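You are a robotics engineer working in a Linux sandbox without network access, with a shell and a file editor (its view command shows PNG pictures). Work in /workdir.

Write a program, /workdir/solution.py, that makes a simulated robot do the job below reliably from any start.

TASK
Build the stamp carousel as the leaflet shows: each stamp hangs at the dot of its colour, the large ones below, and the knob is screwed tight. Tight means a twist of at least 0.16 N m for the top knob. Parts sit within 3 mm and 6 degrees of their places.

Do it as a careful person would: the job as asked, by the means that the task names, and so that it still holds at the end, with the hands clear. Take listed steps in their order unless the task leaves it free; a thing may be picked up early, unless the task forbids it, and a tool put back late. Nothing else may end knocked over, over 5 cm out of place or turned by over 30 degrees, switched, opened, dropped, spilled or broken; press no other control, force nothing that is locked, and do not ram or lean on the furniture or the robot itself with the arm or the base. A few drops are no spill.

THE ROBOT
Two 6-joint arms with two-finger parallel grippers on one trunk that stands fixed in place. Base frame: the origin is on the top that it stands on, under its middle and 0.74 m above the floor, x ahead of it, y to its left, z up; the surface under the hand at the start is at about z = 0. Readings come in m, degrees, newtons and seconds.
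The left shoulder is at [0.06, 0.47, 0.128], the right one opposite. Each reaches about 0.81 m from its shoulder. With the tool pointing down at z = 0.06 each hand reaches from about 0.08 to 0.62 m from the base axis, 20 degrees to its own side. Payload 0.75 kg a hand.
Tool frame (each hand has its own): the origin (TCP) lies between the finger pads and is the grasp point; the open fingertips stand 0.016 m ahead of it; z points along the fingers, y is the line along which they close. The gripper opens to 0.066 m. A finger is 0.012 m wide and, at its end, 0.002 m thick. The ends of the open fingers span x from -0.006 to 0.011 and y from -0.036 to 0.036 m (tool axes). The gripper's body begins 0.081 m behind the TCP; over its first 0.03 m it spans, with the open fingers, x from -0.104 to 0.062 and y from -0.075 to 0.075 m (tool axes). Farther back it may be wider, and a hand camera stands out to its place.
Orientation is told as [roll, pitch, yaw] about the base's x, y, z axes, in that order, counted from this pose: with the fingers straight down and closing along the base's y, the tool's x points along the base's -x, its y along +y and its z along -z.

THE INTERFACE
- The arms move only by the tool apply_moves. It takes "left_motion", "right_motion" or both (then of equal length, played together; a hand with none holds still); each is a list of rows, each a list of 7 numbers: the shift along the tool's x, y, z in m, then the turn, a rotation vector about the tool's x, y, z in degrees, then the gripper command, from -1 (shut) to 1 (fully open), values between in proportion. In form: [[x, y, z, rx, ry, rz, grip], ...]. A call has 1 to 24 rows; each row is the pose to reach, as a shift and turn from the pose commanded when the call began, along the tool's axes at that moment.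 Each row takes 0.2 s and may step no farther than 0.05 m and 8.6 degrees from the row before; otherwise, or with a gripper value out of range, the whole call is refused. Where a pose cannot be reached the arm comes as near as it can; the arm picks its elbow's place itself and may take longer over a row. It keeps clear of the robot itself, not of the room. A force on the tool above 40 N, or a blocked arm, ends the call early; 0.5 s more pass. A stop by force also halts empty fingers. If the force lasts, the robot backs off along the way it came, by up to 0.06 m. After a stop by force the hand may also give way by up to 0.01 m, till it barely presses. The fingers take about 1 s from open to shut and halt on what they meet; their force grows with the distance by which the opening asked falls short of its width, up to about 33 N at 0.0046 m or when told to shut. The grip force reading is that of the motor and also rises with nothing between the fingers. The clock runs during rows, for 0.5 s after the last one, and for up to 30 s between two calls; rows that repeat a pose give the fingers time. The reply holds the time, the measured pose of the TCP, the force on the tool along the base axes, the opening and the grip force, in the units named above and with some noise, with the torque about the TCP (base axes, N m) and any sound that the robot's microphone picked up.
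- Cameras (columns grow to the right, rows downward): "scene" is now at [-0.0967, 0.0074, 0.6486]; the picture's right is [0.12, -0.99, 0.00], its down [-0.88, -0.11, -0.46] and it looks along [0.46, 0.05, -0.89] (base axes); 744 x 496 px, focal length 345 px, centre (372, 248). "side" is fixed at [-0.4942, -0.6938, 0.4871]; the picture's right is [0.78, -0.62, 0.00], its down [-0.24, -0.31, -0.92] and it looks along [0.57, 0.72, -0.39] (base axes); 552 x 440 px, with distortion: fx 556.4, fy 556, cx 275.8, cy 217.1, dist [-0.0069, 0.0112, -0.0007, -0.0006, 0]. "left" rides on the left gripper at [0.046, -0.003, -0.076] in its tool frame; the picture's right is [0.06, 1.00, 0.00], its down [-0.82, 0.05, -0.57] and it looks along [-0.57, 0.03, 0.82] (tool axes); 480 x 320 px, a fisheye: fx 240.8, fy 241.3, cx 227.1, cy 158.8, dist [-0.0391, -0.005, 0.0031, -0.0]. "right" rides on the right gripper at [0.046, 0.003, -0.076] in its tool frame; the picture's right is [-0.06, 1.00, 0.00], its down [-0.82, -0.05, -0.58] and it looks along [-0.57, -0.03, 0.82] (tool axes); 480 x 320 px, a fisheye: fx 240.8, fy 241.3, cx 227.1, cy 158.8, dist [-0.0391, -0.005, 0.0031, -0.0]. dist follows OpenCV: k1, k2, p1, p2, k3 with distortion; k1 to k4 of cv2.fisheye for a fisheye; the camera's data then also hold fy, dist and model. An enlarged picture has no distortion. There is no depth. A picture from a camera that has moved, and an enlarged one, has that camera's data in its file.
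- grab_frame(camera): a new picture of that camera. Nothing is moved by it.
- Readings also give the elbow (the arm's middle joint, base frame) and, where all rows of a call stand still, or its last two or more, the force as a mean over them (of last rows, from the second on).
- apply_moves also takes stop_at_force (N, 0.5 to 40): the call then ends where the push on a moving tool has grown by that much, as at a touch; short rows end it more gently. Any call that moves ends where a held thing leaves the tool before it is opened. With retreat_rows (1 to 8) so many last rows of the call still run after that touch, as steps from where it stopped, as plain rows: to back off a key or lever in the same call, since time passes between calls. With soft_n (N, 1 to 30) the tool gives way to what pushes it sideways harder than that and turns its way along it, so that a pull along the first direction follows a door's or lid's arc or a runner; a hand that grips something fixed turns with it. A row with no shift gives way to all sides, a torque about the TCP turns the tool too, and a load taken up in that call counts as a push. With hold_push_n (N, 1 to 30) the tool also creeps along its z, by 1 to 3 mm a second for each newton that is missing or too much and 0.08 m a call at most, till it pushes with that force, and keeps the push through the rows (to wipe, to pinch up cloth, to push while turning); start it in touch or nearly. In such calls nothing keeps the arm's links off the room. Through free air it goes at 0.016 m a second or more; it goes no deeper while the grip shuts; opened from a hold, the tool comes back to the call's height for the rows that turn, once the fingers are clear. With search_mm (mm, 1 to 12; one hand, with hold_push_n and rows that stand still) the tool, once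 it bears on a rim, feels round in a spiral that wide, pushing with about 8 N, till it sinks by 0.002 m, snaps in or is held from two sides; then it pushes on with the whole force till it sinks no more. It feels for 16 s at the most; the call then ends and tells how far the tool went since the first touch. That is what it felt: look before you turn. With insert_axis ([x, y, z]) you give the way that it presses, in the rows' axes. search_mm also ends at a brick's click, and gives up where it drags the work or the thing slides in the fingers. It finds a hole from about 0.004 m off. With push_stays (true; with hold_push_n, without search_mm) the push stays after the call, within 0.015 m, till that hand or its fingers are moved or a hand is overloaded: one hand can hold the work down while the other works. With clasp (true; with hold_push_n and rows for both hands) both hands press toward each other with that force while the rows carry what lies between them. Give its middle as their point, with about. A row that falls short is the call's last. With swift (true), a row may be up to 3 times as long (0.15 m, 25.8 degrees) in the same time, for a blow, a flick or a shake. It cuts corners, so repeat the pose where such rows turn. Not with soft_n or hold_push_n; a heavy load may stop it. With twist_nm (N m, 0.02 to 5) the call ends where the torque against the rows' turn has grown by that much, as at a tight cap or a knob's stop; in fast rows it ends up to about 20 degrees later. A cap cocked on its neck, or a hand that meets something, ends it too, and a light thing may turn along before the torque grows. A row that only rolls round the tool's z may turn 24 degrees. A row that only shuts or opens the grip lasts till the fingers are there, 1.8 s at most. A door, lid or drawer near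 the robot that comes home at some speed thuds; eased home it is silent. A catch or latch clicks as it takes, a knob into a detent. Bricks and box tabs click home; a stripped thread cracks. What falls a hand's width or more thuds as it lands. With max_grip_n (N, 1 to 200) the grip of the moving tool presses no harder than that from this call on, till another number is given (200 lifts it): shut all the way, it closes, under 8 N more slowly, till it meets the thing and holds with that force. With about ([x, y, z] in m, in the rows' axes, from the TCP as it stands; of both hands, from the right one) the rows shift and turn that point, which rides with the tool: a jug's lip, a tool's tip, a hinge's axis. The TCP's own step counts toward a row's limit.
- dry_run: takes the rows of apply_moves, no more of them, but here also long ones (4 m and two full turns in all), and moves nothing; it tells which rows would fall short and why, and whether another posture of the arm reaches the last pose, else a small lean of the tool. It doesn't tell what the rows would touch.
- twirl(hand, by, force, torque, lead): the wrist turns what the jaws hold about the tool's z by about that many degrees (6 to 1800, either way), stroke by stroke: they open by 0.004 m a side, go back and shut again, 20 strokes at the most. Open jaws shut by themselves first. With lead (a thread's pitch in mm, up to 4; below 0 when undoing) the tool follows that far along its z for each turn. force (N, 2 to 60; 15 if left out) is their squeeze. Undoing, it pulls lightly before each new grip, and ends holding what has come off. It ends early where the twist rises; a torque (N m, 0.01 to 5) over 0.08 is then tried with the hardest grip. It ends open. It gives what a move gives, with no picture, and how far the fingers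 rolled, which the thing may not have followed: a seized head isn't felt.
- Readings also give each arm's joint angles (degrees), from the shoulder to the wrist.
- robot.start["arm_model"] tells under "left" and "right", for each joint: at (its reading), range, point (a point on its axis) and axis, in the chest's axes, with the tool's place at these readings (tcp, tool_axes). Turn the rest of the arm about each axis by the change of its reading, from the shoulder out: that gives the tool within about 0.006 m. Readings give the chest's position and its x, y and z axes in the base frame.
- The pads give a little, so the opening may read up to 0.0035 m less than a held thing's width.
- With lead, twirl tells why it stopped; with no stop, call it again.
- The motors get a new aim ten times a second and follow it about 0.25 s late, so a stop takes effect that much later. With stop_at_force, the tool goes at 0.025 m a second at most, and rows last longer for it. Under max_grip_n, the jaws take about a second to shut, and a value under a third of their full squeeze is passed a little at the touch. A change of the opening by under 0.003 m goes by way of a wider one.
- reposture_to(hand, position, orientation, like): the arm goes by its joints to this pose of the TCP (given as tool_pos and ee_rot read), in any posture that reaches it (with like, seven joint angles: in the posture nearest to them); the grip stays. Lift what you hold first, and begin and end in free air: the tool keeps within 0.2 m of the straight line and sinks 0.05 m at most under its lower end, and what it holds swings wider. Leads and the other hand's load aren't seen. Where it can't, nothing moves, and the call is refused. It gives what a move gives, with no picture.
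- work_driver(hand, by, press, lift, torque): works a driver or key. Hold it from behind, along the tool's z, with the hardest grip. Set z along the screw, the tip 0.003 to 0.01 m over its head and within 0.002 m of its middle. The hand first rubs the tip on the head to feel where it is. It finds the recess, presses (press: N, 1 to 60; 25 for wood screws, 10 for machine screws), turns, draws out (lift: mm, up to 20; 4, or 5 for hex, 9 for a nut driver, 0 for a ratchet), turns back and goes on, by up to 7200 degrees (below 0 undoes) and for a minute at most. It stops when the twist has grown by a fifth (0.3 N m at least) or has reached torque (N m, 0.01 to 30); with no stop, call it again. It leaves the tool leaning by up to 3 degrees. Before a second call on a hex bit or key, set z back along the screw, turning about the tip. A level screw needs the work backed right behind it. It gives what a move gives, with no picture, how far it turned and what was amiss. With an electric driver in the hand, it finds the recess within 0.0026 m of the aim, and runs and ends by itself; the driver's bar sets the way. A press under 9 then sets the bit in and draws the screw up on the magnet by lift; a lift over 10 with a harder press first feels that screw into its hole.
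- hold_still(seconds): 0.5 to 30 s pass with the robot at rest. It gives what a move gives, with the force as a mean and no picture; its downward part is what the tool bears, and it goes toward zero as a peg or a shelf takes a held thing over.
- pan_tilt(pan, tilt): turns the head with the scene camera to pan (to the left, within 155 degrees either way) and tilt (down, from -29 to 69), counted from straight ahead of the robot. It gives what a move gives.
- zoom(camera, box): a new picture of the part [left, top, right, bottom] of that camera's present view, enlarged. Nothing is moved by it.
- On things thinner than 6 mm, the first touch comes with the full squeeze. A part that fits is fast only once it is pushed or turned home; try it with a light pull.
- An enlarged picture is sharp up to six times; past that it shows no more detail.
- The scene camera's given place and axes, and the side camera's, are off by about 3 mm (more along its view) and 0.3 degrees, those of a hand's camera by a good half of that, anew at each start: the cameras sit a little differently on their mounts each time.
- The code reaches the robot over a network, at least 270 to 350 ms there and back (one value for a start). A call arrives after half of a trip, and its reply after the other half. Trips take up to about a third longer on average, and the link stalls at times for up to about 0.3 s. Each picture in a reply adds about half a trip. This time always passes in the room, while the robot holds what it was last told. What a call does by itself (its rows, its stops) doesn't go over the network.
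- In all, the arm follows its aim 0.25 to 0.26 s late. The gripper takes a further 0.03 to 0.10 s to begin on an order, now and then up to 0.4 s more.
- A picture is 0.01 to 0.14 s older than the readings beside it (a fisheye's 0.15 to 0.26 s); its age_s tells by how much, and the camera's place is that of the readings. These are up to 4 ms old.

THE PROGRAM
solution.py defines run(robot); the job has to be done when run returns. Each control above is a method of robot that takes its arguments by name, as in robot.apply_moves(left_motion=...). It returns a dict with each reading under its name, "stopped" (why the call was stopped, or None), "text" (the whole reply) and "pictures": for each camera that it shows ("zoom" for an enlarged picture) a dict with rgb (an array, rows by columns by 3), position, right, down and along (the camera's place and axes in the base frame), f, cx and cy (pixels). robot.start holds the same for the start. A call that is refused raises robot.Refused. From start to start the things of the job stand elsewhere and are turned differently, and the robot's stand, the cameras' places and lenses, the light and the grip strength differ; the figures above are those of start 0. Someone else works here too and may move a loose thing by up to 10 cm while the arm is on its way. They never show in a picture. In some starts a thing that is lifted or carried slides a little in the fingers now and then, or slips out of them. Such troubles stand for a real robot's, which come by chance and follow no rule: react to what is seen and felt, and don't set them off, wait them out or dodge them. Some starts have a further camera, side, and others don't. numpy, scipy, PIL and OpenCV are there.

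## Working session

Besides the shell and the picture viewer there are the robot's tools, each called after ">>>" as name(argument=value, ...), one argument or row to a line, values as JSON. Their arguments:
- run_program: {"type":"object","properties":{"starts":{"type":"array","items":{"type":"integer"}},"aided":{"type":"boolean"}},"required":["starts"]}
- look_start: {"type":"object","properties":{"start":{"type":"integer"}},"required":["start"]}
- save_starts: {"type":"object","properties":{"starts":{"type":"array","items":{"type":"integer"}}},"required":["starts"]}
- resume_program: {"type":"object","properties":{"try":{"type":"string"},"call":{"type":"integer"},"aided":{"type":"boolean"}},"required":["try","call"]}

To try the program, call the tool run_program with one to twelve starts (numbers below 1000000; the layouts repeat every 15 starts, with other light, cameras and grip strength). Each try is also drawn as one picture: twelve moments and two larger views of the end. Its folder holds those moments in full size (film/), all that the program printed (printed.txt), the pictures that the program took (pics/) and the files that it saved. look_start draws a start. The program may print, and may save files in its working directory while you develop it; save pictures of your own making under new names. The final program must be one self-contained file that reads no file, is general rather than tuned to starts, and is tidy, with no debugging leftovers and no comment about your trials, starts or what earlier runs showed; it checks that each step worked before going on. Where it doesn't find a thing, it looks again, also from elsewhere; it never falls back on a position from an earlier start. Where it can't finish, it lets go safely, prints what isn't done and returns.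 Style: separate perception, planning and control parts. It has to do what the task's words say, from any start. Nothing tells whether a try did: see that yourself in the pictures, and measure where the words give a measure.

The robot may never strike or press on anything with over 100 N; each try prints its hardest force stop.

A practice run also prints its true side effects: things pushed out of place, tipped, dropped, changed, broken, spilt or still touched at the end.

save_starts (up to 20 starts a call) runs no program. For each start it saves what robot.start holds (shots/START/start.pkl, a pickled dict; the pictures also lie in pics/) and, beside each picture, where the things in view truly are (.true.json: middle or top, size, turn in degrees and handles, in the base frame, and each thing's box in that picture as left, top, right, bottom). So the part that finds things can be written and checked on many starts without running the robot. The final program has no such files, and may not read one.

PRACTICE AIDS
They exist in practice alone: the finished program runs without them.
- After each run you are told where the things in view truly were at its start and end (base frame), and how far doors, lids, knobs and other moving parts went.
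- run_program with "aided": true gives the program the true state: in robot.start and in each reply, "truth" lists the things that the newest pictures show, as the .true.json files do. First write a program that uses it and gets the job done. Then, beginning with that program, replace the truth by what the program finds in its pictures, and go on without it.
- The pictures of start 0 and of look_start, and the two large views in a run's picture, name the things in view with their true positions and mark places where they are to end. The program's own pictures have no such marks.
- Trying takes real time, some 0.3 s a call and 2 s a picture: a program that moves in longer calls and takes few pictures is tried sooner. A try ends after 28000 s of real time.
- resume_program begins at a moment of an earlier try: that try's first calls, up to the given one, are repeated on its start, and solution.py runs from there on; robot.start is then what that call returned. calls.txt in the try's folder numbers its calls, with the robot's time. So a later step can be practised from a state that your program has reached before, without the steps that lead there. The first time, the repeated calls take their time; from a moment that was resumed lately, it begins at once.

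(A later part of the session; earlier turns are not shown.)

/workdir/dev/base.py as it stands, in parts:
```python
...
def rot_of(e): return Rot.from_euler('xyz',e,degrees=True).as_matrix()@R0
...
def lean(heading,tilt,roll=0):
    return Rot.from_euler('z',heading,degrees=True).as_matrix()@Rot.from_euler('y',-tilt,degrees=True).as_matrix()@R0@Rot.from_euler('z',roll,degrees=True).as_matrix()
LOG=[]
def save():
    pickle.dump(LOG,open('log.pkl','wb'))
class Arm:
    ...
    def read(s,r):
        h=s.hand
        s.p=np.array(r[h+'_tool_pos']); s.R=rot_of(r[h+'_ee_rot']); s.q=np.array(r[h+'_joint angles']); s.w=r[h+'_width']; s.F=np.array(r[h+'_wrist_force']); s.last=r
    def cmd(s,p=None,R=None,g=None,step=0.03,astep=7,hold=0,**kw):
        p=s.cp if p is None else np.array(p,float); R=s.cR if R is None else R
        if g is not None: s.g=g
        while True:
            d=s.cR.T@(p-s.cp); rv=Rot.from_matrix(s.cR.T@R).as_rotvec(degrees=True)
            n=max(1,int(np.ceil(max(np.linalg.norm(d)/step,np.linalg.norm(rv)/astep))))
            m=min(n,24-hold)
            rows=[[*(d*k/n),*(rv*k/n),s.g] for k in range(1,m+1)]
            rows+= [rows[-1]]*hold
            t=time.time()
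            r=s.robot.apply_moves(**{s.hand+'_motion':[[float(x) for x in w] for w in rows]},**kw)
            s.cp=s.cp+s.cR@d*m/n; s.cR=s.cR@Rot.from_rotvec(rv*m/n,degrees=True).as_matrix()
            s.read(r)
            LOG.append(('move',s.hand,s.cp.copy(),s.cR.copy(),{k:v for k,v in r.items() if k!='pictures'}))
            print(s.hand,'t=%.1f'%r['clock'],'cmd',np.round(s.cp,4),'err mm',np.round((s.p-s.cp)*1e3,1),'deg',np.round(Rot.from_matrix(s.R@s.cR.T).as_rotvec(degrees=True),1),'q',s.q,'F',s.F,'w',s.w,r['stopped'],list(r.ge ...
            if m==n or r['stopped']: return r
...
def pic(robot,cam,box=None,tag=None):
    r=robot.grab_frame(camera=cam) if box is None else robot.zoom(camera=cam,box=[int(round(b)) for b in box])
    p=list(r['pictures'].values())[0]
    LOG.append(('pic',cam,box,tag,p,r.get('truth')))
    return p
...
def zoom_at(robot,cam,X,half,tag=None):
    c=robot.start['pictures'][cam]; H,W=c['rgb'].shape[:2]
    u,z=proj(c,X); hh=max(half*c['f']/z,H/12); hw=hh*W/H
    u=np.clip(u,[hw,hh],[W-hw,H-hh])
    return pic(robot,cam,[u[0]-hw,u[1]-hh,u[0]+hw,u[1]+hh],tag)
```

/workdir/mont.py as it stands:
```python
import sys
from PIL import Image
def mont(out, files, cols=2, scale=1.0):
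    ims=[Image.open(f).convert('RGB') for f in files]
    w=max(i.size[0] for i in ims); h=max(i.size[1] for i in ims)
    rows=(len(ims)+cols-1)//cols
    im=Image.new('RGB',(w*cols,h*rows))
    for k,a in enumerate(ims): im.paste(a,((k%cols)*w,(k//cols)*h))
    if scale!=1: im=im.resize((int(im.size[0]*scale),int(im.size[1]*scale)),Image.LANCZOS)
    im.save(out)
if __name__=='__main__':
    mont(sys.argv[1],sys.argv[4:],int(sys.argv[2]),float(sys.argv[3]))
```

```bash
cd /workdir; D=$(ls -d runs/* | tail -1); echo $D; cat $D/printed.txt; ls $D $D/pics
```

```text
runs/003_start0
right t=0.9 cmd [ 0.3626 -0.3791  0.3032] err mm [ 0.  -0.4  0. ] deg [-0.1 -0.   0. ] q [ 16.7  -6.    0.   82.4  -0.2 104.7  16.6] F [-0.5 -0.4  0.3] w 0.066 None []
clock: 0.9
left_tool_pos: [0.395, 0.4703, 0.2027]
left_ee_rot: [0.1, 0.9, -0.2]
left_wrist_force: [-2.9, -1.0, -1.2]
left_mean force: [-2.35, 0.03, -0.98]
left_ft_torque: [-0.03, -0.1, 0.0]
left_width: 0.066
left_grasp_force: 0.0
left_joint angles: [0.0, -3.8, 0.0, 99.3, -0.1, 85.4, -0.3]
left_elbow: [0.1001, 0.4699, 0.4307]
right_tool_pos: [0.3626, -0.3795, 0.3032]
right_ee_rot: [-0.5, 1.0, 0.1]
right_wrist_force: [-0.5, -0.4, 0.3]
right_mean force: [-0.37, -0.05, 0.31]
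right_ft_torque: [0.03, 0.05, 0.1]
right_width: 0.066
right_grasp_force: 0.0
right_joint angles: [16.7, -6.0, 0.0, 82.4, -0.2, 104.7, 16.6]
right_elbow: [0.0869, -0.462, 0.433]
right joints allow a turn about the tool's z of: [150.0, -190.0]
chest position: [-0.0, -0.0001, 0.128]
chest axes: [[1.0, 0.0, 0.0], [0.0, 1.0, 0.0], [0.0, 0.0, 1.0]]
head pan, tilt: [6.8, 62.5]
right t=3.4 cmd [ 0.2  -0.25  0.2 ] err mm [ 4.2 -1.2 -0.2] deg [-0.4 -0.3  0.2] q [ 57.  -18.    0.  114.1  -0.5  83.9  94.8] F [3.5 4.7 2.2] w 0.066 None []
right t=4.4 cmd [ 0.1958 -0.2488  0.2002] err mm [ 4.2 -1.5 -1.8] deg [-0.7 -0.6  0.2] q [ 57.8 -18.1   0.  114.5  -0.4  83.8  95.8] F [4.3 3.1 2.3] w 0.066 None []
right t=5.4 cmd [ 0.1958 -0.2485  0.2018] err mm [ 2.4 -1.3 -1.6] deg [-0.5 -0.6  0.1] q [ 57.8 -18.6   0.  114.6   0.1  83.7  95.8] F [3.5 4.3 3.8] w 0.066 None []
right t=9.3 cmd [ 0.2  -0.25  0.2 ] err mm [-0.2 -1.  -0.4] deg [-0.3 -0.5 -0.5] q [ 57.9 -18.5   0.  114.6  -0.6  83.9   6.4] F [ 0.2  0.2 -0.5] w 0.066 None []
right t=10.3 cmd [ 0.2002 -0.249   0.2004] err mm [-1.8 -1.3 -0.6] deg [-0.4 -0.6  0.1] q [ 57.8 -18.5   0.  114.6  -0.1  83.9   5.2] F [-2.  -0.5  0.8] w 0.066 None []
right t=11.3 cmd [ 0.2018 -0.2487  0.2006] err mm [-2.3 -1.6 -1.8] deg [-0.6 -0.6  0.6] q [ 57.7 -18.3   0.  114.6  -0.1  83.9   5.2] F [-3.5 -2.3 -1.9] w 0.066 None []
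right t=13.8 cmd [ 0.12 -0.22  0.12] err mm [ 1.3  0.3 -1.6] deg [-0.9 -0.5 -0.7] q [ 75.  -33.4   0.  146.7   2.6  37.6  -6.1] F [1.8 4.1 1.8] w 0.066 None []
right t=14.8 cmd [ 0.1187 -0.2203  0.1216] err mm [-0.3  0.9 -2.3] deg [-0.7 -0.8  0. ] q [ 74.7 -34.1   0.  147.2   4.7  36.9  -9.1] F [-0.3  5.8  1.7] w 0.066 None []
right t=15.8 cmd [ 0.1203 -0.2209  0.1223] err mm [-0.5  0.5 -2.3] deg [-0.2 -0.7  0.3] q [ 73.9 -34.4   0.  147.4   5.7  36.9 -10. ] F [-0.4  6.5  0.8] w 0.066 None []
right t=20.7 cmd [ 0.1203 -0.2209  0.1223] err mm [ 0.1 -0.8 -3.2] deg [-0.4 -0.6  0. ] q [ 73.7 -34.5   0.  147.5   5.5  37.   -9.8] F [-0.1  4.5  1.8] w 0.0 None []
right t=23.3 cmd [ 0.1213 -0.2209  0.1223] err mm [-0.2 -1.  -3.6] deg [-0.4 -0.6  0. ] q [ 73.4 -34.5   0.  147.6   5.9  37.  -10.5] F [-1.7  3.   0.9] w 0.0 None []
   p [ 0.1211 -0.2219  0.1187]
right t=24.3 cmd [ 0.1223 -0.2209  0.1223] err mm [-0.7 -1.2 -3.6] deg [-0.4 -0.5  0.1] q [ 73.1 -34.5   0.  147.6   6.2  37.  -10.9] F [-2.   0.5 -0.4] w 0.0 None []
   p [ 0.1216 -0.2221  0.1187]
right t=25.3 cmd [ 0.1233 -0.2209  0.1223] err mm [-0.6 -1.8 -3.7] deg [-0.5 -0.5  0.1] q [ 72.6 -34.5   0.  147.6   6.6  37.1 -11.7] F [-2.7 -0.7 -1.9] w 0.0 None []
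   p [ 0.1227 -0.2227  0.1186]
right t=26.4 cmd [ 0.1243 -0.2209  0.1223] err mm [-0.2 -1.9 -3.9] deg [-0.5 -0.5  0.1] q [ 72.2 -34.3   0.  147.5   6.9  37.2 -12.3] F [-3.7 -2.7 -1.4] w 0.0 None []
   p [ 0.1241 -0.2228  0.1184]
right t=27.4 cmd [ 0.1253 -0.2209  0.1223] err mm [-0.6 -2.  -4. ] deg [-0.6 -0.5  0.1] q [ 71.9 -34.3   0.  147.5   7.1  37.2 -12.7] F [-4.  -3.2 -0.4] w 0.0 None []
   p [ 0.1247 -0.2229  0.1183]
right t=28.4 cmd [ 0.1243 -0.2209  0.1223] err mm [ 0.4 -2.5 -4.2] deg [-0.7 -0.6  0.1] q [ 71.9 -34.3   0.  147.5   7.1  37.3 -12.7] F [ 0.6  2.3 -3.1] w 0.0 None []
   p [ 0.1247 -0.2234  0.1181]
right t=29.4 cmd [ 0.1233 -0.2209  0.1223] err mm [ 2.  -2.7 -4.2] deg [-0.8 -0.6 -0.1] q [ 71.9 -34.3   0.  147.5   6.8  37.4 -12.3] F [ 3.   0.8 -2.8] w 0.0 None []
   p [ 0.1253 -0.2236  0.1181]
right t=30.4 cmd [ 0.1223 -0.2209  0.1223] err mm [ 2.8 -2.6 -3.9] deg [-0.7 -0.7 -0.1] q [ 72.  -34.3   0.  147.5   6.6  37.4 -12.1] F [ 3.5  1.2 -2.6] w 0.0 None []
   p [ 0.1251 -0.2235  0.1184]
right t=31.4 cmd [ 0.1213 -0.2209  0.1223] err mm [ 2.4 -2.3 -3.6] deg [-0.7 -0.7 -0.1] q [ 72.6 -34.5   0.  147.5   6.1  37.4 -11.2] F [ 3.2  2.6 -1.8] w 0.0 None []
   p [ 0.1237 -0.2232  0.1187]
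right t=32.4 cmd [ 0.1203 -0.2209  0.1223] err mm [ 2.  -2.  -3.4] deg [-0.7 -0.7 -0. ] q [ 73.1 -34.5   0.  147.5   5.8  37.4 -10.6] F [ 3.4  2.2 -0.7] w 0.0 None []
   p [ 0.1223 -0.2229  0.1189]
right t=33.4 cmd [ 0.1193 -0.2209  0.1223] err mm [ 2.2 -2.1 -3.5] deg [-0.7 -0.7 -0. ] q [ 73.5 -34.5   0.  147.5   5.4  37.4  -9.9] F [ 3.2  2.1 -1.6] w 0.0 None []
   p [ 0.1215 -0.223   0.1188]
right t=34.5 cmd [ 0.1183 -0.2209  0.1223] err mm [ 2.5 -1.8 -2.5] deg [-0.5 -0.7 -0.1] q [ 73.7 -34.8   0.  147.5   5.2  37.4  -9.5] F [2.9 4.  0.5] w 0.0 None []
   p [ 0.1208 -0.2227  0.1198]
right t=35.5 cmd [ 0.1173 -0.2209  0.1223] err mm [ 2.7 -1.9 -2.5] deg [-0.5 -0.7 -0. ] q [ 73.9 -34.8   0.  147.5   5.   37.4  -9.2] F [ 4.1  3.6 -0.4] w 0.0 None []
   p [ 0.12   -0.2228  0.1198]
right t=36.6 cmd [ 0.1173 -0.2199  0.1223] err mm [ 2.6 -3.  -2.6] deg [-0.5 -0.7 -0. ] q [ 74.  -34.8   0.  147.5   5.   37.4  -9.1] F [ 2.2  0.8 -1.1] w 0.0 None []
   p [ 0.1199 -0.2229  0.1197]
right t=37.6 cmd [ 0.1173 -0.2189  0.1223] err mm [ 2.5 -3.9 -2.5] deg [-0.5 -0.7 -0. ] q [ 74.  -34.8   0.  147.5   5.   37.4  -9.1] F [ 2.6  0.3 -2.1] w 0.0 None []
   p [ 0.1198 -0.2228  0.1198]
right t=38.6 cmd [ 0.1173 -0.2179  0.1223] err mm [ 2.2 -4.1 -2.5] deg [-0.4 -0.7 -0. ] q [ 74.2 -34.7   0.  147.5   4.8  37.2  -8.8] F [ 2.6 -2.8  0.5] w 0.0 None []
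   p [ 0.1195 -0.222   0.1198]
right t=39.6 cmd [ 0.1173 -0.2169  0.1223] err mm [ 1.9 -4.8 -3.3] deg [-0.5 -0.7 -0. ] q [ 74.4 -34.5   0.  147.5   4.7  37.1  -8.6] F [ 0.9 -2.6 -1.1] w 0.0 None []
   p [ 0.1192 -0.2217  0.119 ]
right t=40.7 cmd [ 0.1173 -0.2159  0.1223] err mm [ 1.8 -5.3 -4.1] deg [-0.7 -0.7 -0. ] q [ 74.4 -34.2   0.  147.5   4.7  37.1  -8.6] F [ 1.1 -4.2 -2. ] w 0.0 None []
   p [ 0.1191 -0.2212  0.1182]
right t=41.7 cmd [ 0.1173 -0.2169  0.1223] err mm [ 1.8 -4.1 -3.9] deg [-0.7 -0.7 -0. ] q [ 74.4 -34.2   0.  147.4   4.7  37.1  -8.6] F [ 1.3 -4.4 -1.1] w 0.0 None []
   p [ 0.1191 -0.221   0.1184]
right t=42.7 cmd [ 0.1173 -0.2179  0.1223] err mm [ 1.8 -3.  -3.8] deg [-0.7 -0.7 -0. ] q [ 74.4 -34.2   0.  147.4   4.7  37.1  -8.6] F [ 0.   1.2 -0.2] w 0.0 None []
   p [ 0.1191 -0.2209  0.1185]
right t=43.8 cmd [ 0.1173 -0.2189  0.1223] err mm [ 1.5 -2.4 -3.5] deg [-0.7 -0.6 -0.1] q [ 74.4 -34.4   0.  147.4   4.8  37.2  -8.6] F [ 0.   2.8 -2.2] w 0.0 None []
   p [ 0.1188 -0.2213  0.1188]
right t=44.8 cmd [ 0.1173 -0.2199  0.1223] err mm [ 1.5 -2.1 -2.4] deg [-0.5 -0.6 -0.1] q [ 74.4 -34.7   0.  147.4   4.8  37.4  -8.6] F [-0.6  2.9 -1.3] w 0.0 None []
   p [ 0.1188 -0.222   0.1199]
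right t=45.8 cmd [ 0.1173 -0.2209  0.1223] err mm [ 1.5 -1.1 -2.4] deg [-0.6 -0.6 -0.1] q [ 74.4 -34.7   0.  147.4   4.8  37.4  -8.6] F [ 1.   4.2 -1.4] w 0.0 None []
   p [ 0.1188 -0.222   0.1199]
right t=46.8 cmd [ 0.1173 -0.2219  0.1223] err mm [ 1.6 -0.2 -1.3] deg [-0.3 -0.6  0.1] q [ 74.2 -35.    0.  147.4   5.2  37.4  -9.1] F [-1.5  5.5  0.9] w 0.0 None []
   p [ 0.1189 -0.2221  0.121 ]
right t=47.9 cmd [ 0.1173 -0.2229  0.1223] err mm [ 1.9 -0.7 -1.3] deg [-0.2 -0.7  0. ] q [ 73.9 -35.4   0.  147.7   5.4  37.5  -9.6] F [-0.4  5.8  1. ] w 0.0 None []
   p [ 0.1192 -0.2236  0.121 ]
right t=49.0 cmd [ 0.1173 -0.2239  0.1223] err mm [ 1.9  0.1 -1.4] deg [-0.2 -0.7  0.1] q [ 73.9 -35.4   0.  147.7   5.4  37.5  -9.6] F [1.5 5.3 0.5] w 0.0 None []
   p [ 0.1192 -0.2238  0.1209]
right t=50.0 cmd [ 0.1173 -0.2239  0.1233] err mm [ 2.1 -1.3 -1.4] deg [-0.3 -0.8  0.1] q [ 73.8 -35.8   0.  147.7   5.2  37.9  -9.6] F [ 3.   4.4 -0.4] w 0.0 None []
   p [ 0.1194 -0.2252  0.1219]
right t=51.2 cmd [ 0.1173 -0.2239  0.1243] err mm [ 1.8 -2.2 -2.6] deg [-0.4 -0.7  0.2] q [ 73.9 -35.8   0.  147.8   5.2  38.1  -9.6] F [ 0.3  2.8 -1.5] w 0.0 None []
   p [ 0.1191 -0.2261  0.1217]
right t=52.2 cmd [ 0.1173 -0.2239  0.1253] err mm [ 1.6 -2.7 -3.6] deg [-0.5 -0.7  0.2] q [ 73.8 -36.    0.  147.8   5.2  38.3  -9.6] F [ 1.2  3.4 -2.6] w 0.0 None []
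   p [ 0.1189 -0.2266  0.1217]
right t=53.2 cmd [ 0.1173 -0.2239  0.1263] err mm [ 1.4 -3.2 -4.9] deg [-0.7 -0.7  0.2] q [ 73.8 -36.    0.  147.8   5.2  38.6  -9.5] F [ 2.9  1.6 -3. ] w 0.0 None []
   p [ 0.1187 -0.2271  0.1214]
right t=54.3 cmd [ 0.1173 -0.2239  0.1273] err mm [ 1.2 -3.7 -6.1] deg [-0.9 -0.6  0.2] q [ 73.8 -36.    0.  147.8   5.1  38.8  -9.5] F [-0.1  1.4 -3. ] w 0.0 None []
   p [ 0.1185 -0.2276  0.1212]
right t=55.3 cmd [ 0.1173 -0.2239  0.1263] err mm [ 1.2 -3.6 -4.9] deg [-0.9 -0.6  0.2] q [ 73.8 -36.    0.  147.7   5.1  38.8  -9.5] F [-0.9  1.1 -3.4] w 0.0 None []
   p [ 0.1185 -0.2275  0.1214]
right t=56.3 cmd [ 0.1173 -0.2239  0.1253] err mm [ 1.3 -3.5 -3.8] deg [-0.8 -0.6  0.2] q [ 73.8 -36.    0.  147.7   5.2  38.8  -9.5] F [-0.1  1.4 -1.4] w 0.0 None []
   p [ 0.1186 -0.2274  0.1215]
right t=57.3 cmd [ 0.1173 -0.2239  0.1243] err mm [ 1.8 -2.4 -1.8] deg [-0.4 -0.7  0.1] q [ 73.8 -36.    0.  147.7   5.2  38.3  -9.5] F [-0.9  0.8  1.3] w 0.0 None []
   p [ 0.1191 -0.2263  0.1225]
right t=58.3 cmd [ 0.1173 -0.2239  0.1233] err mm [ 1.5 -1.4 -0.5] deg [-0.1 -0.7  0. ] q [ 73.8 -36.    0.  147.7   5.4  38.   -9.5] F [-2.1 -0.3  2.8] w 0.0 None []
   p [ 0.1188 -0.2253  0.1228]
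right t=59.4 cmd [ 0.1173 -0.2239  0.1223] err mm [ 1.8 -1.   0.6] deg [ 0.1 -0.7  0. ] q [ 73.8 -36.    0.  147.7   5.3  37.8  -9.5] F [-0.1 -0.2  2.7] w 0.0 None []
   p [ 0.1191 -0.2249  0.1229]
right t=60.4 cmd [ 0.1173 -0.2239  0.1213] err mm [ 1.8 -1.2  1. ] deg [ 0.1 -0.7  0. ] q [ 73.8 -36.    0.  147.9   5.3  37.7  -9.5] F [-0.8  1.5  3.7] w 0.0 None []
   p [ 0.1191 -0.2251  0.1223]
right t=61.4 cmd [ 0.1173 -0.2239  0.1203] err mm [ 2.  -1.3  0.5] deg [ 0.1 -0.7 -0.1] q [ 73.8 -35.9   0.  148.1   5.4  37.3  -9.5] F [-1.6  0.   3.4] w 0.0 None []
   p [ 0.1193 -0.2252  0.1208]
right t=62.4 cmd [ 0.1173 -0.2239  0.1193] err mm [ 2.2 -0.8  0.8] deg [ 0.1 -0.7 -0.1] q [ 73.8 -35.7   0.  148.2   5.4  37.1  -9.5] F [-0.7  0.1  4.1] w 0.0 None []
   p [ 0.1195 -0.2247  0.1201]
left t=65.4 cmd [0.13 0.3  0.12] err mm [2.5 1.9 1. ] deg [ 0.3 -0.9  0.5] q [ 67.7 -30.5   0.  139.2  -1.   71.4  -1.5] F [ 1.4 -0.6  3.1] w 0.066 None []
left t=66.4 cmd [0.1275 0.2981 0.119 ] err mm [2.6 2.  0.7] deg [ 0.4 -1.3  0.4] q [ 67.9 -30.4   0.  139.3  -0.3  71.   -2.1] F [-0.3  1.8  2.2] w 0.066 None []
left t=67.4 cmd [0.1274 0.298  0.1193] err mm [1.9 1.5 0.1] deg [ 0.3 -1.4  0.2] q [ 67.9 -30.3   0.  139.4  -0.1  70.9  -2.3] F [-0.2 -0.4  2.9] w 0.066 None []
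runs/003_start0:
calls.txt
film
film.png
log.pkl
pics
printed.txt
solution.py

runs/003_start0/pics:
000_left.json
000_left.png
000_right.json
000_right.png
000_scene.json
000_scene.png
000_side.json
000_side.png
006_zoom.json
006_zoom.png
011_zoom.json
011_zoom.png
015_right.json
015_right.png
016_side.json
016_side.png
018_scene.json
018_scene.png
019_zoom.json
019_zoom.png
021_right.json
021_right.png
022_zoom.json
022_zoom.png
023_zoom.json
023_zoom.png
075_left.json
075_left.png
076_scene.json
076_scene.png
```

```bash
cd /workdir; P=runs/003_start0/pics; python3 mont.py pics/a.png 3 1 $P/0{06,11,22}_zoom.png $P/016_side.png $P/015_right.png $P/019_zoom.png $P/021_right.png $P/075_left.png; python3 mont.py pics/b.png 2 1 $P/023_zoom.png $P/076_scene.png; cat $P/019_zoom.json $P/015_right.json
```

```text
{"position": [0.1039, -0.297, 0.1617], "right": [-0.9754, 0.218, 0.0336], "down": [0.1203, 0.3976, 0.9096], "along": [0.185, 0.8913, -0.414], "f": 554.5, "cx": 201.0, "cy": 373.3, "age_s": 0.23}{"position": [0.1039, -0.2968, 0.1618], "right": [-0.9754, 0.2178, 0.0336], "down": [0.1201, 0.3971, 0.9099], "along": [0.1849, 0.8916, -0.4135], "f": 240.8, "cx": 227.1, "cy": 158.8, "fy": 241.3, "dist": [-0.0391, -0.005, 0.0031, -0.0], "model": "fisheye", "age_s": 0.214}
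```

View /workdir/pics/a.png

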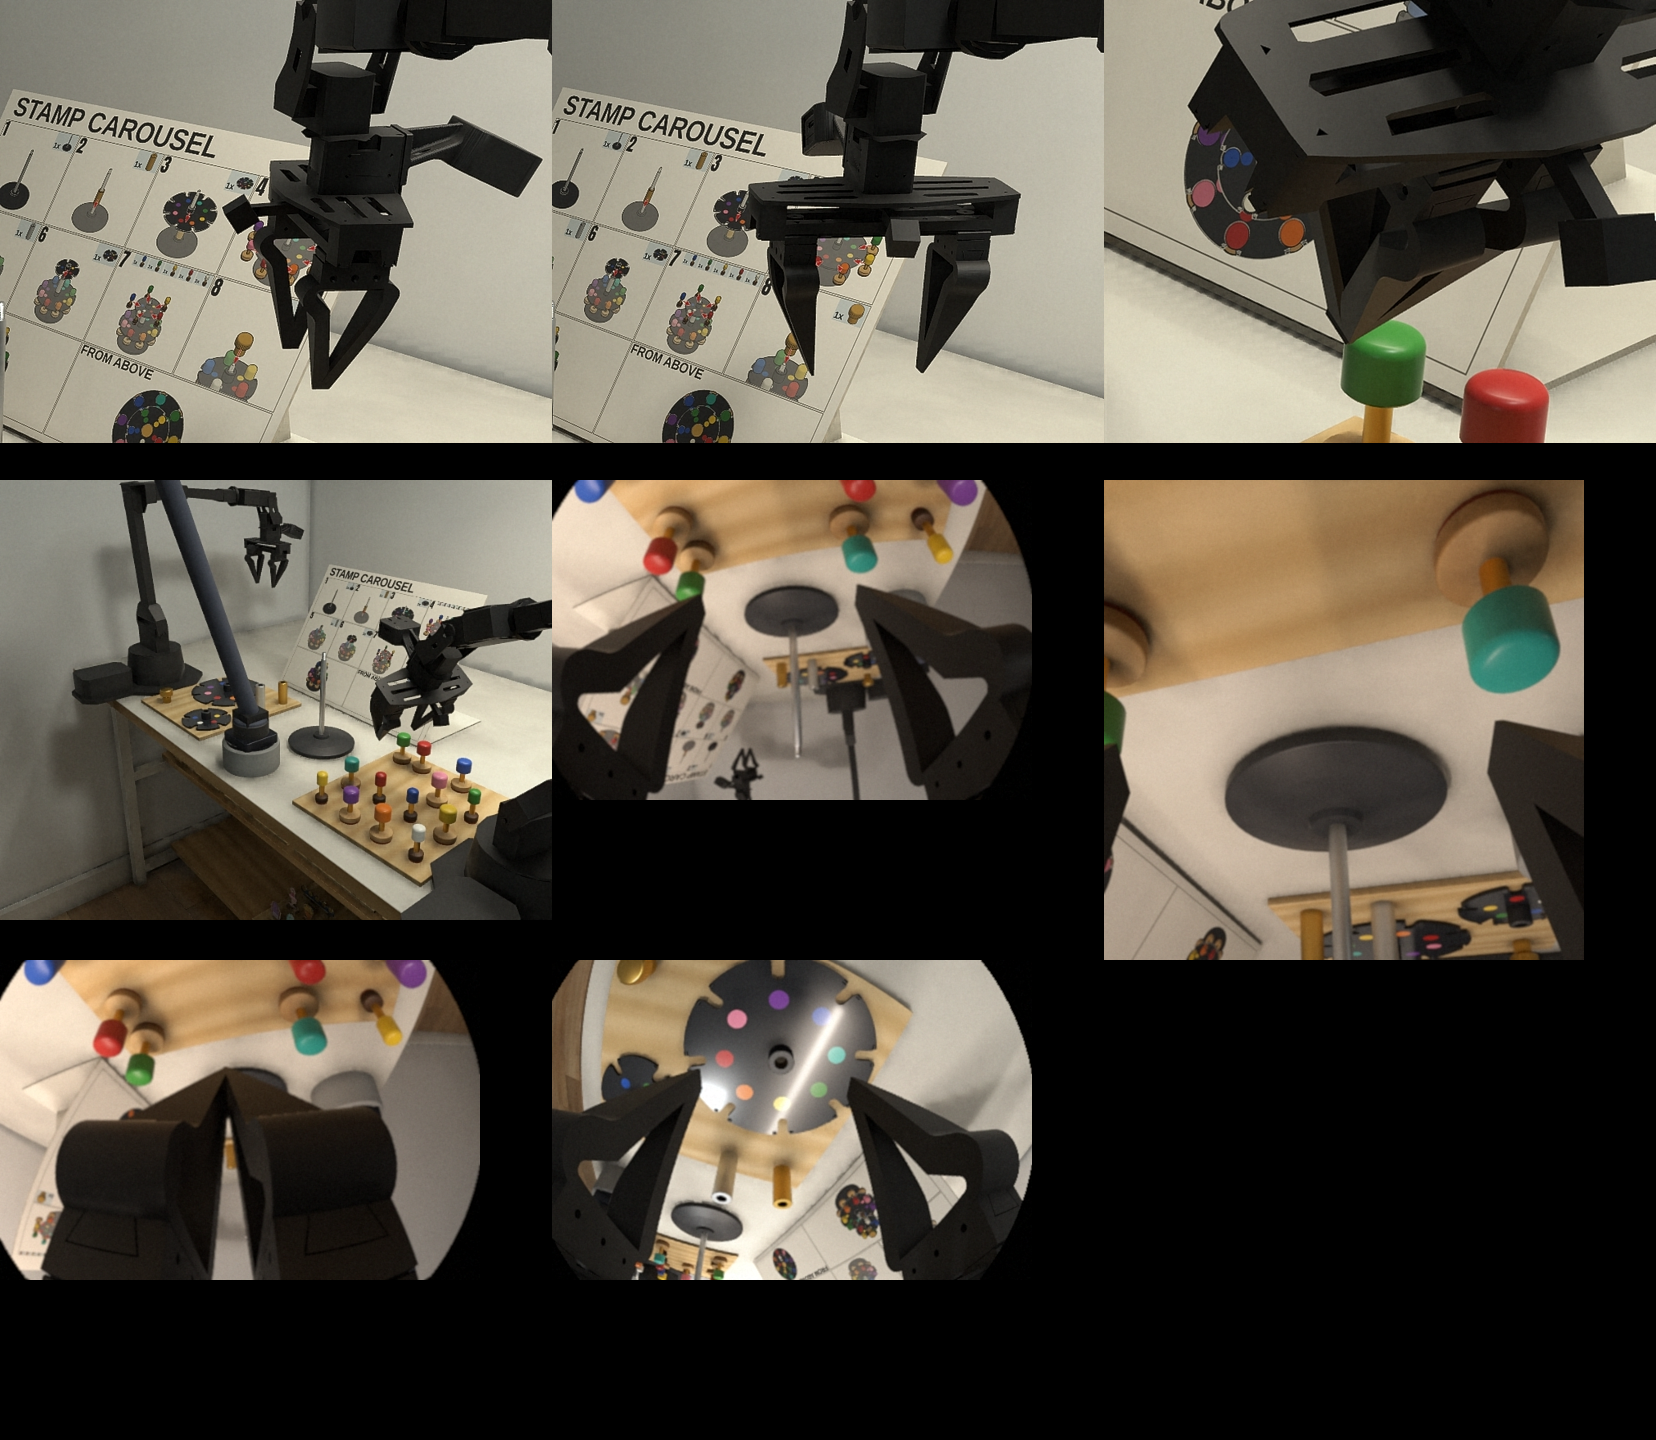

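View /workdir/pics/b.png

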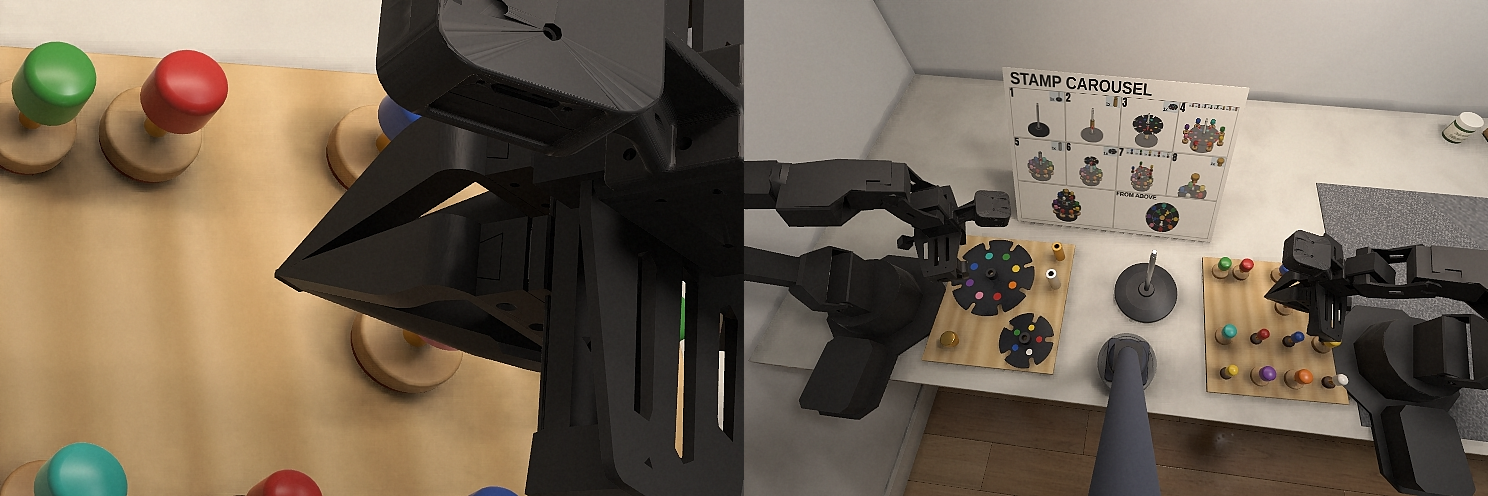

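```bash
cd /workdir; cat > dev/kin.py <<'E'
import numpy as np
from scipy.spatial.transform import Rotation as Rot
JJ=[0,1,3,4,5,6]
def rodrigues(v):
    t=np.linalg.norm(v)
    if t<1e-12: return np.eye(3)
    x,y,z=v/t; K=np.array([[0,-z,y],[z,0,-x],[-y,x,0]])
    return np.eye(3)+np.sin(t)*K+(1-np.cos(t))*K@K
def rotvec(R): return Rot.from_matrix(R).as_rotvec()
class Kin:
    def __init__(s,start,hand):
        m=start['arm_model'][hand]; o=np.array(start['chest position'])
        s.at=np.radians(m['at'])[JJ]; s.lim=np.radians(m['range'])[JJ]
        s.pt=np.array(m['point'])[JJ]+o; a=np.array(m['axis'])[JJ]; s.ax=a/np.linalg.norm(a,axis=1)[:,None]
        s.tcp=np.array(m['tcp'])+o; s.R=Rot.from_matrix(np.array(m['tool_axes']).T).as_matrix()
    def fk(s,q,full=False):
        R=np.eye(3); t=np.zeros(3); A=[];P=[]
        for i in range(6):
            A.append(R@s.ax[i]); P.append(R@s.pt[i]+t)
            Ri=rodrigues(s.ax[i]*(q[i]-s.at[i])); t=t+R@(s.pt[i]-Ri@s.pt[i]); R=R@Ri
        p=R@s.tcp+t; A=np.array(A);P=np.array(P)
        J=np.vstack([np.cross(A,p-P).T,A.T])
        return (p,R@s.R,J,A,P) if full else (p,R@s.R,J)
    def ik(s,p,R,q):
        q=np.array(q,float)
        for i in range(60):
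            pp,RR,J=s.fk(q); e=np.r_[p-pp,0.2*rotvec(R@RR.T)]
            if np.linalg.norm(e)<1e-6: break
            J=J*np.r_[1,1,1,.2,.2,.2][:,None]
            d=np.linalg.solve(J.T@J+1e-6*np.eye(6),J.T@e); q=q+d*min(1,0.3/np.abs(d).max())
        return q,np.linalg.norm(e)
E
sed -i 's/^            print(s.hand/            if 0: print(s.hand/' dev/base.py
cat > dev/e2.py <<'E'
def dither(A,K,amps,db):
    q,_=K.ik(A.cp,A.cR,np.radians(A.q)[JJ]); rows=[]
    for a in amps:
        p,R,_=K.fk(q+a*np.radians(db))
        rows.append([float(x) for x in [*(A.cR.T@(p-A.cp)),*np.degrees(rotvec(A.cR.T@R)),A.g]])
    r=A.robot.apply_moves(**{A.hand+'_motion':rows}); A.read(r)
    LOG.append(('dither',A.hand,A.cp.copy(),A.cR.copy(),{k:v for k,v in r.items() if k!='pictures'}))
def run(robot):
    np.set_printoptions(suppress=True,linewidth=200)
    rng=np.random.default_rng(1)
    L=Arm(robot,'left'); R=Arm(robot,'right')
    def survey():
        zoom_at(robot,'scene',[0.11,-0.26,0.03],0.15,'stamps'); zoom_at(robot,'scene',[0.11,0.24,0.02],0.15,'parts'); zoom_at(robot,'scene',[0.15,0,0.08],0.11,'foot')
    survey()
    for A,sg in ((R,-1),(L,1)):
        K=Kin(robot.start,A.hand); home=(A.cp.copy(),A.cR.copy())
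        A.cmd([0.2,sg*0.3,0.22],lean(-sg*50,0))
        for i in range(22):
            while True:
                p=np.array([rng.uniform(0.02,0.22),sg*rng.uniform(0.2,0.36),rng.uniform(0.11,0.2)])
                az=np.degrees(np.arctan2(p[1]-sg*0.47,p[0]-0.06))
                Rr=lean(az+rng.uniform(-25,25),rng.uniform(-15,25),rng.uniform(-40,40))
                q,e=K.ik(p,Rr,np.radians(A.q)[JJ])
                if e<1e-5 and (q>K.lim[:,0]+.1).all() and (q<K.lim[:,1]-.3).all() and q[4]>0.4: break
            A.cmd(p,Rr,hold=1)
            if i%2: dither(A,K,[1.2,-1.1,1,-.9,.8,-.7,.6,-.5,.4,-.3,.2,0],[.45,.55,.45,.9,.9,.9])
            pic(robot,A.hand,tag='cal')
        A.cmd([0.15,sg*0.2,0.2],lean(-sg*75,20))
        A.cmd([0.15,sg*0.11,0.15],lean(-sg*77,30))
        c=A.cp.copy()
        for i in range(6):
            A.cmd(c+rng.uniform(-1,1,3)*0.003)
            dither(A,K,[1.2,-1.1,1,-.9,.8,-.7,.6,-.5,.4,-.3,.2,0],[.45,.55,.45,.9,.9,.9])
        A.cmd([0.2,sg*0.3,0.22],lean(-sg*50,0))
        A.cmd(*home)
    survey()
    save()
E
cat dev/base.py dev/kin.py dev/e2.py > solution.py
```

```text
(no output)
```

>>> run_program(
  starts=[0,1,2],
  aided=true,
)

```text
start 0: the program ran to its end; ended at 276 s after 150 calls; force stops 0; side effects: none; picture: runs/004_start0/film.png
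truly, at the start (base frame, m): carousel foot middle [0.144, -0.024, 0.09], turned -67.0 degrees; short sleeve middle [0.198, 0.158, 0.032], turned -89.0 degrees; large wheel middle [0.141, 0.283, 0.018], turned -64.0 degrees; large stamp middle [0.138, -0.228, 0.035], turned -88.0 degrees; large stamp middle [0.01, -0.291, 0.035], turned -88.0 degrees; large stamp middle [0.077, -0.347, 0.035], turned -88.0 degrees; large stamp middle [0.201, -0.168, 0.035], turned -88.0 degrees; large stamp middle [0.071, -0.172, 0.035], turned -88.0 degrees; large stamp middle [0.205, -0.285, 0.035], turned -88.0 degrees; large stamp middle [0.008, -0.232, 0.035], turned -88.0 degrees; large stamp middle [0.14, -0.287, 0.035], turned -88.0 degrees; long sleeve middle [0.137, 0.155, 0.037], turned -89.0 degrees; small wheel middle [0.024, 0.187, 0.018], turned -64.0 degrees; small stamp middle [0.012, -0.349, 0.035], turned -88.0 degrees; small stamp middle [0.073, -0.23, 0.035], turned -88.0 degrees; small stamp middle [0.006, -0.174, 0.035], turned -88.0 degrees
truly, at the end (base frame, m): carousel foot middle [0.144, -0.024, 0.09], turned -67.0 degrees; short sleeve middle [0.198, 0.158, 0.032], turned -89.0 degrees; large wheel middle [0.141, 0.283, 0.018], turned -64.0 degrees; large stamp middle [0.138, -0.228, 0.035], turned -88.0 degrees; large stamp middle [0.01, -0.291, 0.035], turned -88.0 degrees; large stamp middle [0.077, -0.347, 0.035], turned -88.0 degrees; large stamp middle [0.201, -0.168, 0.035], turned -88.0 degrees; large stamp middle [0.071, -0.172, 0.035], turned -88.0 degrees; large stamp middle [0.205, -0.285, 0.035], turned -88.0 degrees; large stamp middle [0.008, -0.232, 0.035], turned -88.0 degrees; large stamp middle [0.14, -0.287, 0.035], turned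 -88.0 degrees; long sleeve middle [0.137, 0.155, 0.037], turned -89.0 degrees; small wheel middle [0.024, 0.187, 0.018], turned -64.0 degrees; small stamp middle [0.012, -0.349, 0.035], turned -88.0 degrees; small stamp middle [0.073, -0.23, 0.035], turned -88.0 degrees; small stamp middle [0.006, -0.174, 0.035], turned -88.0 degrees

start 1: the program ran to its end; ended at 271 s after 150 calls; force stops 0; side effects: none; picture: runs/004_start1/film.png
truly, at the start (base frame, m): carousel foot middle [0.138, -0.006, 0.09], turned -77.0 degrees; short sleeve middle [0.201, 0.15, 0.032], turned -83.0 degrees; large wheel middle [0.131, 0.268, 0.018], turned -58.0 degrees; large stamp middle [0.137, -0.222, 0.035], turned -91.0 degrees; large stamp middle [0.006, -0.279, 0.035], turned -91.0 degrees; large stamp middle [0.071, -0.338, 0.035], turned -91.0 degrees; large stamp middle [0.202, -0.164, 0.035], turned -91.0 degrees; large stamp middle [0.072, -0.163, 0.035], turned -91.0 degrees; large stamp middle [0.201, -0.281, 0.035], turned -91.0 degrees; large stamp middle [0.007, -0.221, 0.035], turned -91.0 degrees; large stamp middle [0.136, -0.281, 0.035], turned -91.0 degrees; long sleeve middle [0.14, 0.141, 0.037], turned -83.0 degrees; small wheel middle [0.025, 0.161, 0.018], turned -58.0 degrees; small stamp middle [0.006, -0.338, 0.035], turned -91.0 degrees; small stamp middle [0.072, -0.221, 0.035], turned -91.0 degrees; small stamp middle [0.007, -0.162, 0.035], turned -91.0 degrees
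truly, at the end (base frame, m): carousel foot middle [0.138, -0.006, 0.09], turned -77.0 degrees; short sleeve middle [0.201, 0.15, 0.032], turned -83.0 degrees; large wheel middle [0.131, 0.268, 0.018], turned -58.0 degrees; large stamp middle [0.137, -0.222, 0.035], turned -91.0 degrees; large stamp middle [0.006, -0.279, 0.035], turned -91.0 degrees; large stamp middle [0.071, -0.338, 0.035], turned -91.0 degrees; large stamp middle [0.202, -0.164, 0.035], turned -91.0 degrees; large stamp middle [0.072, -0.163, 0.035], turned -91.0 degrees; large stamp middle [0.201, -0.281, 0.035], turned -91.0 degrees; large stamp middle [0.007, -0.221, 0.035], turned -91.0 degrees; large stamp middle [0.136, -0.281, 0.035], turned -91.0 degrees; long sleeve middle [0.14, 0.141, 0.037], turned -83.0 degrees; small wheel middle [0.025, 0.161, 0.018], turned -58.0 degrees; small stamp middle [0.006, -0.338, 0.035], turned -91.0 degrees; small stamp middle [0.072, -0.221, 0.035], turned -91.0 degrees; small stamp middle [0.007, -0.162, 0.035], turned -91.0 degrees

start 2: the program ran to its end; ended at 281 s after 150 calls; force stops 0; side effects: none; picture: runs/004_start2/film.png
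truly, at the start (base frame, m): carousel foot middle [0.16, -0.04, 0.09], turned -93.0 degrees; short sleeve middle [0.188, 0.142, 0.032], turned -94.0 degrees; large wheel middle [0.141, 0.272, 0.018], turned -69.0 degrees; large stamp middle [0.143, -0.217, 0.035], turned -88.0 degrees; large stamp middle [0.015, -0.279, 0.035], turned -88.0 degrees; large stamp middle [0.081, -0.335, 0.035], turned -88.0 degrees; large stamp middle [0.206, -0.156, 0.035], turned -88.0 degrees; large stamp middle [0.076, -0.16, 0.035], turned -88.0 degrees; large stamp middle [0.21, -0.273, 0.035], turned -88.0 degrees; large stamp middle [0.013, -0.22, 0.035], turned -88.0 degrees; large stamp middle [0.145, -0.275, 0.035], turned -88.0 degrees; long sleeve middle [0.126, 0.145, 0.037], turned -94.0 degrees; small wheel middle [0.017, 0.187, 0.018], turned -69.0 degrees; small stamp middle [0.016, -0.337, 0.035], turned -88.0 degrees; small stamp middle [0.078, -0.219, 0.035], turned -88.0 degrees; small stamp middle [0.011, -0.162, 0.035], turned -88.0 degrees
truly, at the end (base frame, m): carousel foot middle [0.16, -0.04, 0.09], turned -93.0 degrees; short sleeve middle [0.188, 0.142, 0.032], turned -94.0 degrees; large wheel middle [0.141, 0.272, 0.018], turned -69.0 degrees; large stamp middle [0.143, -0.217, 0.035], turned -88.0 degrees; large stamp middle [0.015, -0.279, 0.035], turned -88.0 degrees; large stamp middle [0.081, -0.335, 0.035], turned -88.0 degrees; large stamp middle [0.206, -0.156, 0.035], turned -88.0 degrees; large stamp middle [0.076, -0.16, 0.035], turned -88.0 degrees; large stamp middle [0.21, -0.273, 0.035], turned -88.0 degrees; large stamp middle [0.013, -0.22, 0.035], turned -88.0 degrees; large stamp middle [0.145, -0.275, 0.035], turned -88.0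 degrees; long sleeve middle [0.126, 0.145, 0.037], turned -94.0 degrees; small wheel middle [0.017, 0.187, 0.018], turned -69.0 degrees; small stamp middle [0.016, -0.337, 0.035], turned -88.0 degrees; small stamp middle [0.078, -0.219, 0.035], turned -88.0 degrees; small stamp middle [0.011, -0.162, 0.035], turned -88.0 degrees
```

```bash
cd /workdir; ls -la --time-style=full-iso runs/*/log.pkl
```

```text
-rw-r--r-- 1 agent agent  8584100 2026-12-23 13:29:50.188387299 +0000 runs/003_start0/log.pkl
-rw-r--r-- 1 agent agent 27496705 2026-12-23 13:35:42.448371479 +0000 runs/004_start0/log.pkl
-rw-r--r-- 1 agent agent 27496575 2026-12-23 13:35:48.200371221 +0000 runs/004_start1/log.pkl
-rw-r--r-- 1 agent agent 27497121 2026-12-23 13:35:56.476370849 +0000 runs/004_start2/log.pkl
```

```bash
cd /workdir; df -h . | tail -1; cat > dev/an1.py <<'E'
import sys; sys.path.insert(0,'dev')
from base import *; from kin import *
np.set_printoptions(suppress=True,linewidth=200,precision=2)
for s in (0,1,2):
    L=pickle.load(open(f'runs/004_start{s}/log.pkl','rb')); st=pickle.load(open(f'shots/{s}/start.pkl','rb'))
    for h in ('right','left'):
        K=Kin(st,h); E={'move':[],'dither':[]}
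        for e in L:
            if e[0] in E and e[1]==h:
                r=e[4]; p=np.array(r[h+'_tool_pos']); R=rot_of(r[h+'_ee_rot']); q=np.radians(r[h+'_joint angles'])[JJ]
                qc,_=K.ik(e[2],e[3],q); qm,_=K.ik(p,R,q)
                E[e[0]].append(np.r_[(p-e[2])*1e3,np.degrees(qm-qc),(K.fk(q)[0]-p)*1e3])
        for k in E:
            a=np.array(E[k]); print(s,h,k,'mean',a.mean(0),'\n      sd',a.std(0))
        if s==0: print(a[-6:,:9])
E
python3 dev/an1.py
```

```text
/dev/vda        252G  1.6G   80G   2% /
0 right move mean [ 0.74 -1.96 -2.07  0.33 -0.06  0.39 -0.97  0.07  0.61 -0.01 -0.17 -0.1 ] 
      sd [2.62 2.33 2.6  0.58 0.43 0.54 0.38 0.35 0.57 0.23 0.21 0.23]
0 right dither mean [ 0.77 -2.42 -3.33  0.4   0.13  0.41 -1.14  0.1   0.78 -0.08 -0.11 -0.04] 
      sd [1.01 1.11 1.74 0.25 0.18 0.23 0.36 0.14 0.28 0.21 0.17 0.23]
[[ 1.77 -3.75 -4.35  0.23  0.11  0.48 -1.9   0.27  1.41]
 [ 1.04 -3.38 -4.81  0.18  0.18  0.5  -1.38  0.19  0.78]
 [ 0.86 -1.4  -3.66  0.21  0.37  0.15 -1.18  0.15  0.75]
 [ 1.37 -3.68 -5.9   0.28  0.23  0.68 -1.9  -0.05  1.21]
 [ 0.76 -4.31 -5.57  0.23  0.15  0.62 -1.53  0.3   0.86]
 [ 1.39 -3.65 -4.79  0.09  0.2   0.45 -1.35  0.32  0.87]]
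0 left move mean [ 32.09 -21.35 -23.88  -3.61  10.42  -4.53  -2.41  -0.78  -8.91  -0.03  -0.17  -0.06] 
      sd [14.6  13.66 13.99  6.42  4.17  3.2   2.78  1.92  7.36  0.19  0.22  0.22]
0 left dither mean [ 32.12 -20.99 -28.22  -3.52  11.26  -5.03  -2.59  -0.51  -9.2   -0.07  -0.17  -0.08] 
      sd [12.25  8.65 12.65  4.7   3.16  2.65  2.92  1.69  5.53  0.21  0.19  0.27]
[[ 23.31 -26.1  -40.69  -2.47  11.82  -6.38   0.59   0.81 -10.21]
 [ 21.16 -23.82 -44.79  -2.29  12.02  -5.92   0.69   1.02  -9.83]
 [ 20.88 -24.76 -42.08  -2.2   11.74  -6.06   0.62   0.89 -10.02]
 [ 20.26 -24.29 -43.39  -2.3   11.69  -5.86   0.97   0.94 -10.62]
 [ 21.43 -25.08 -44.1   -2.26  12.19  -6.2    0.58   0.99 -10.16]
 [ 21.87 -23.39 -43.    -2.34  11.63  -5.91   0.5    0.96  -9.79]]
1 right move mean [ 0.9  -2.33 -2.75  0.29  0.05  0.42 -0.99  0.12  0.57 -0.01  0.15  0.07] 
      sd [2.   2.17 2.6  0.33 0.35 0.49 0.33 0.27 0.4  0.22 0.16 0.23]
1 right dither mean [ 0.76 -2.74 -3.99  0.36  0.21  0.46 -1.09  0.17  0.74 -0.01  0.05 -0.04] 
      sd [0.82 1.07 1.82 0.13 0.2  0.24 0.3  0.17 0.23 0.14 0.18 0.22]
1 left move mean [ 29.14 -26.07 -21.12  -3.08  10.51  -5.17  -1.71  -0.74 -10.44   0.02   0.2   -0.08] 
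      sd [15.36 17.12 12.08  6.78  4.3   3.77  3.05  2.14  7.93  0.18  0.23  0.25]
1 left dither mean [ 28.06 -25.7  -25.32  -2.95  11.27  -5.61  -1.77  -0.47 -10.76   0.11   0.09   0.04] 
      sd [14.31 10.4  11.25  5.05  3.33  2.84  3.31  1.91  5.96  0.2   0.24  0.17]
2 right move mean [ 0.77 -1.89 -2.36  0.24 -0.03  0.4  -0.77  0.    0.53  0.18  0.18  0.03] 
      sd [2.02 1.76 2.   0.42 0.34 0.42 0.33 0.31 0.57 0.22 0.19 0.17]
2 right dither mean [ 0.53 -1.88 -2.82  0.28  0.13  0.32 -0.84  0.1   0.66  0.17  0.14 -0.02] 
      sd [0.78 0.82 1.23 0.2  0.19 0.14 0.35 0.18 0.28 0.22 0.2  0.29]
2 left move mean [ 24.08 -23.46 -18.22  -2.25   9.2   -4.49  -1.81  -0.6   -8.48   0.16   0.13   0.06] 
      sd [13.05 15.26 10.76  5.9   3.74  3.09  2.47  1.85  6.85  0.22  0.24  0.23]
2 left dither mean [ 23.41 -23.61 -21.42  -2.17   9.92  -5.03  -1.91  -0.34  -8.76   0.19   0.11   0.09] 
      sd [12.48  9.58  9.94  4.5   2.88  2.48  2.67  1.73  5.21  0.17  0.18  0.2 ]
```

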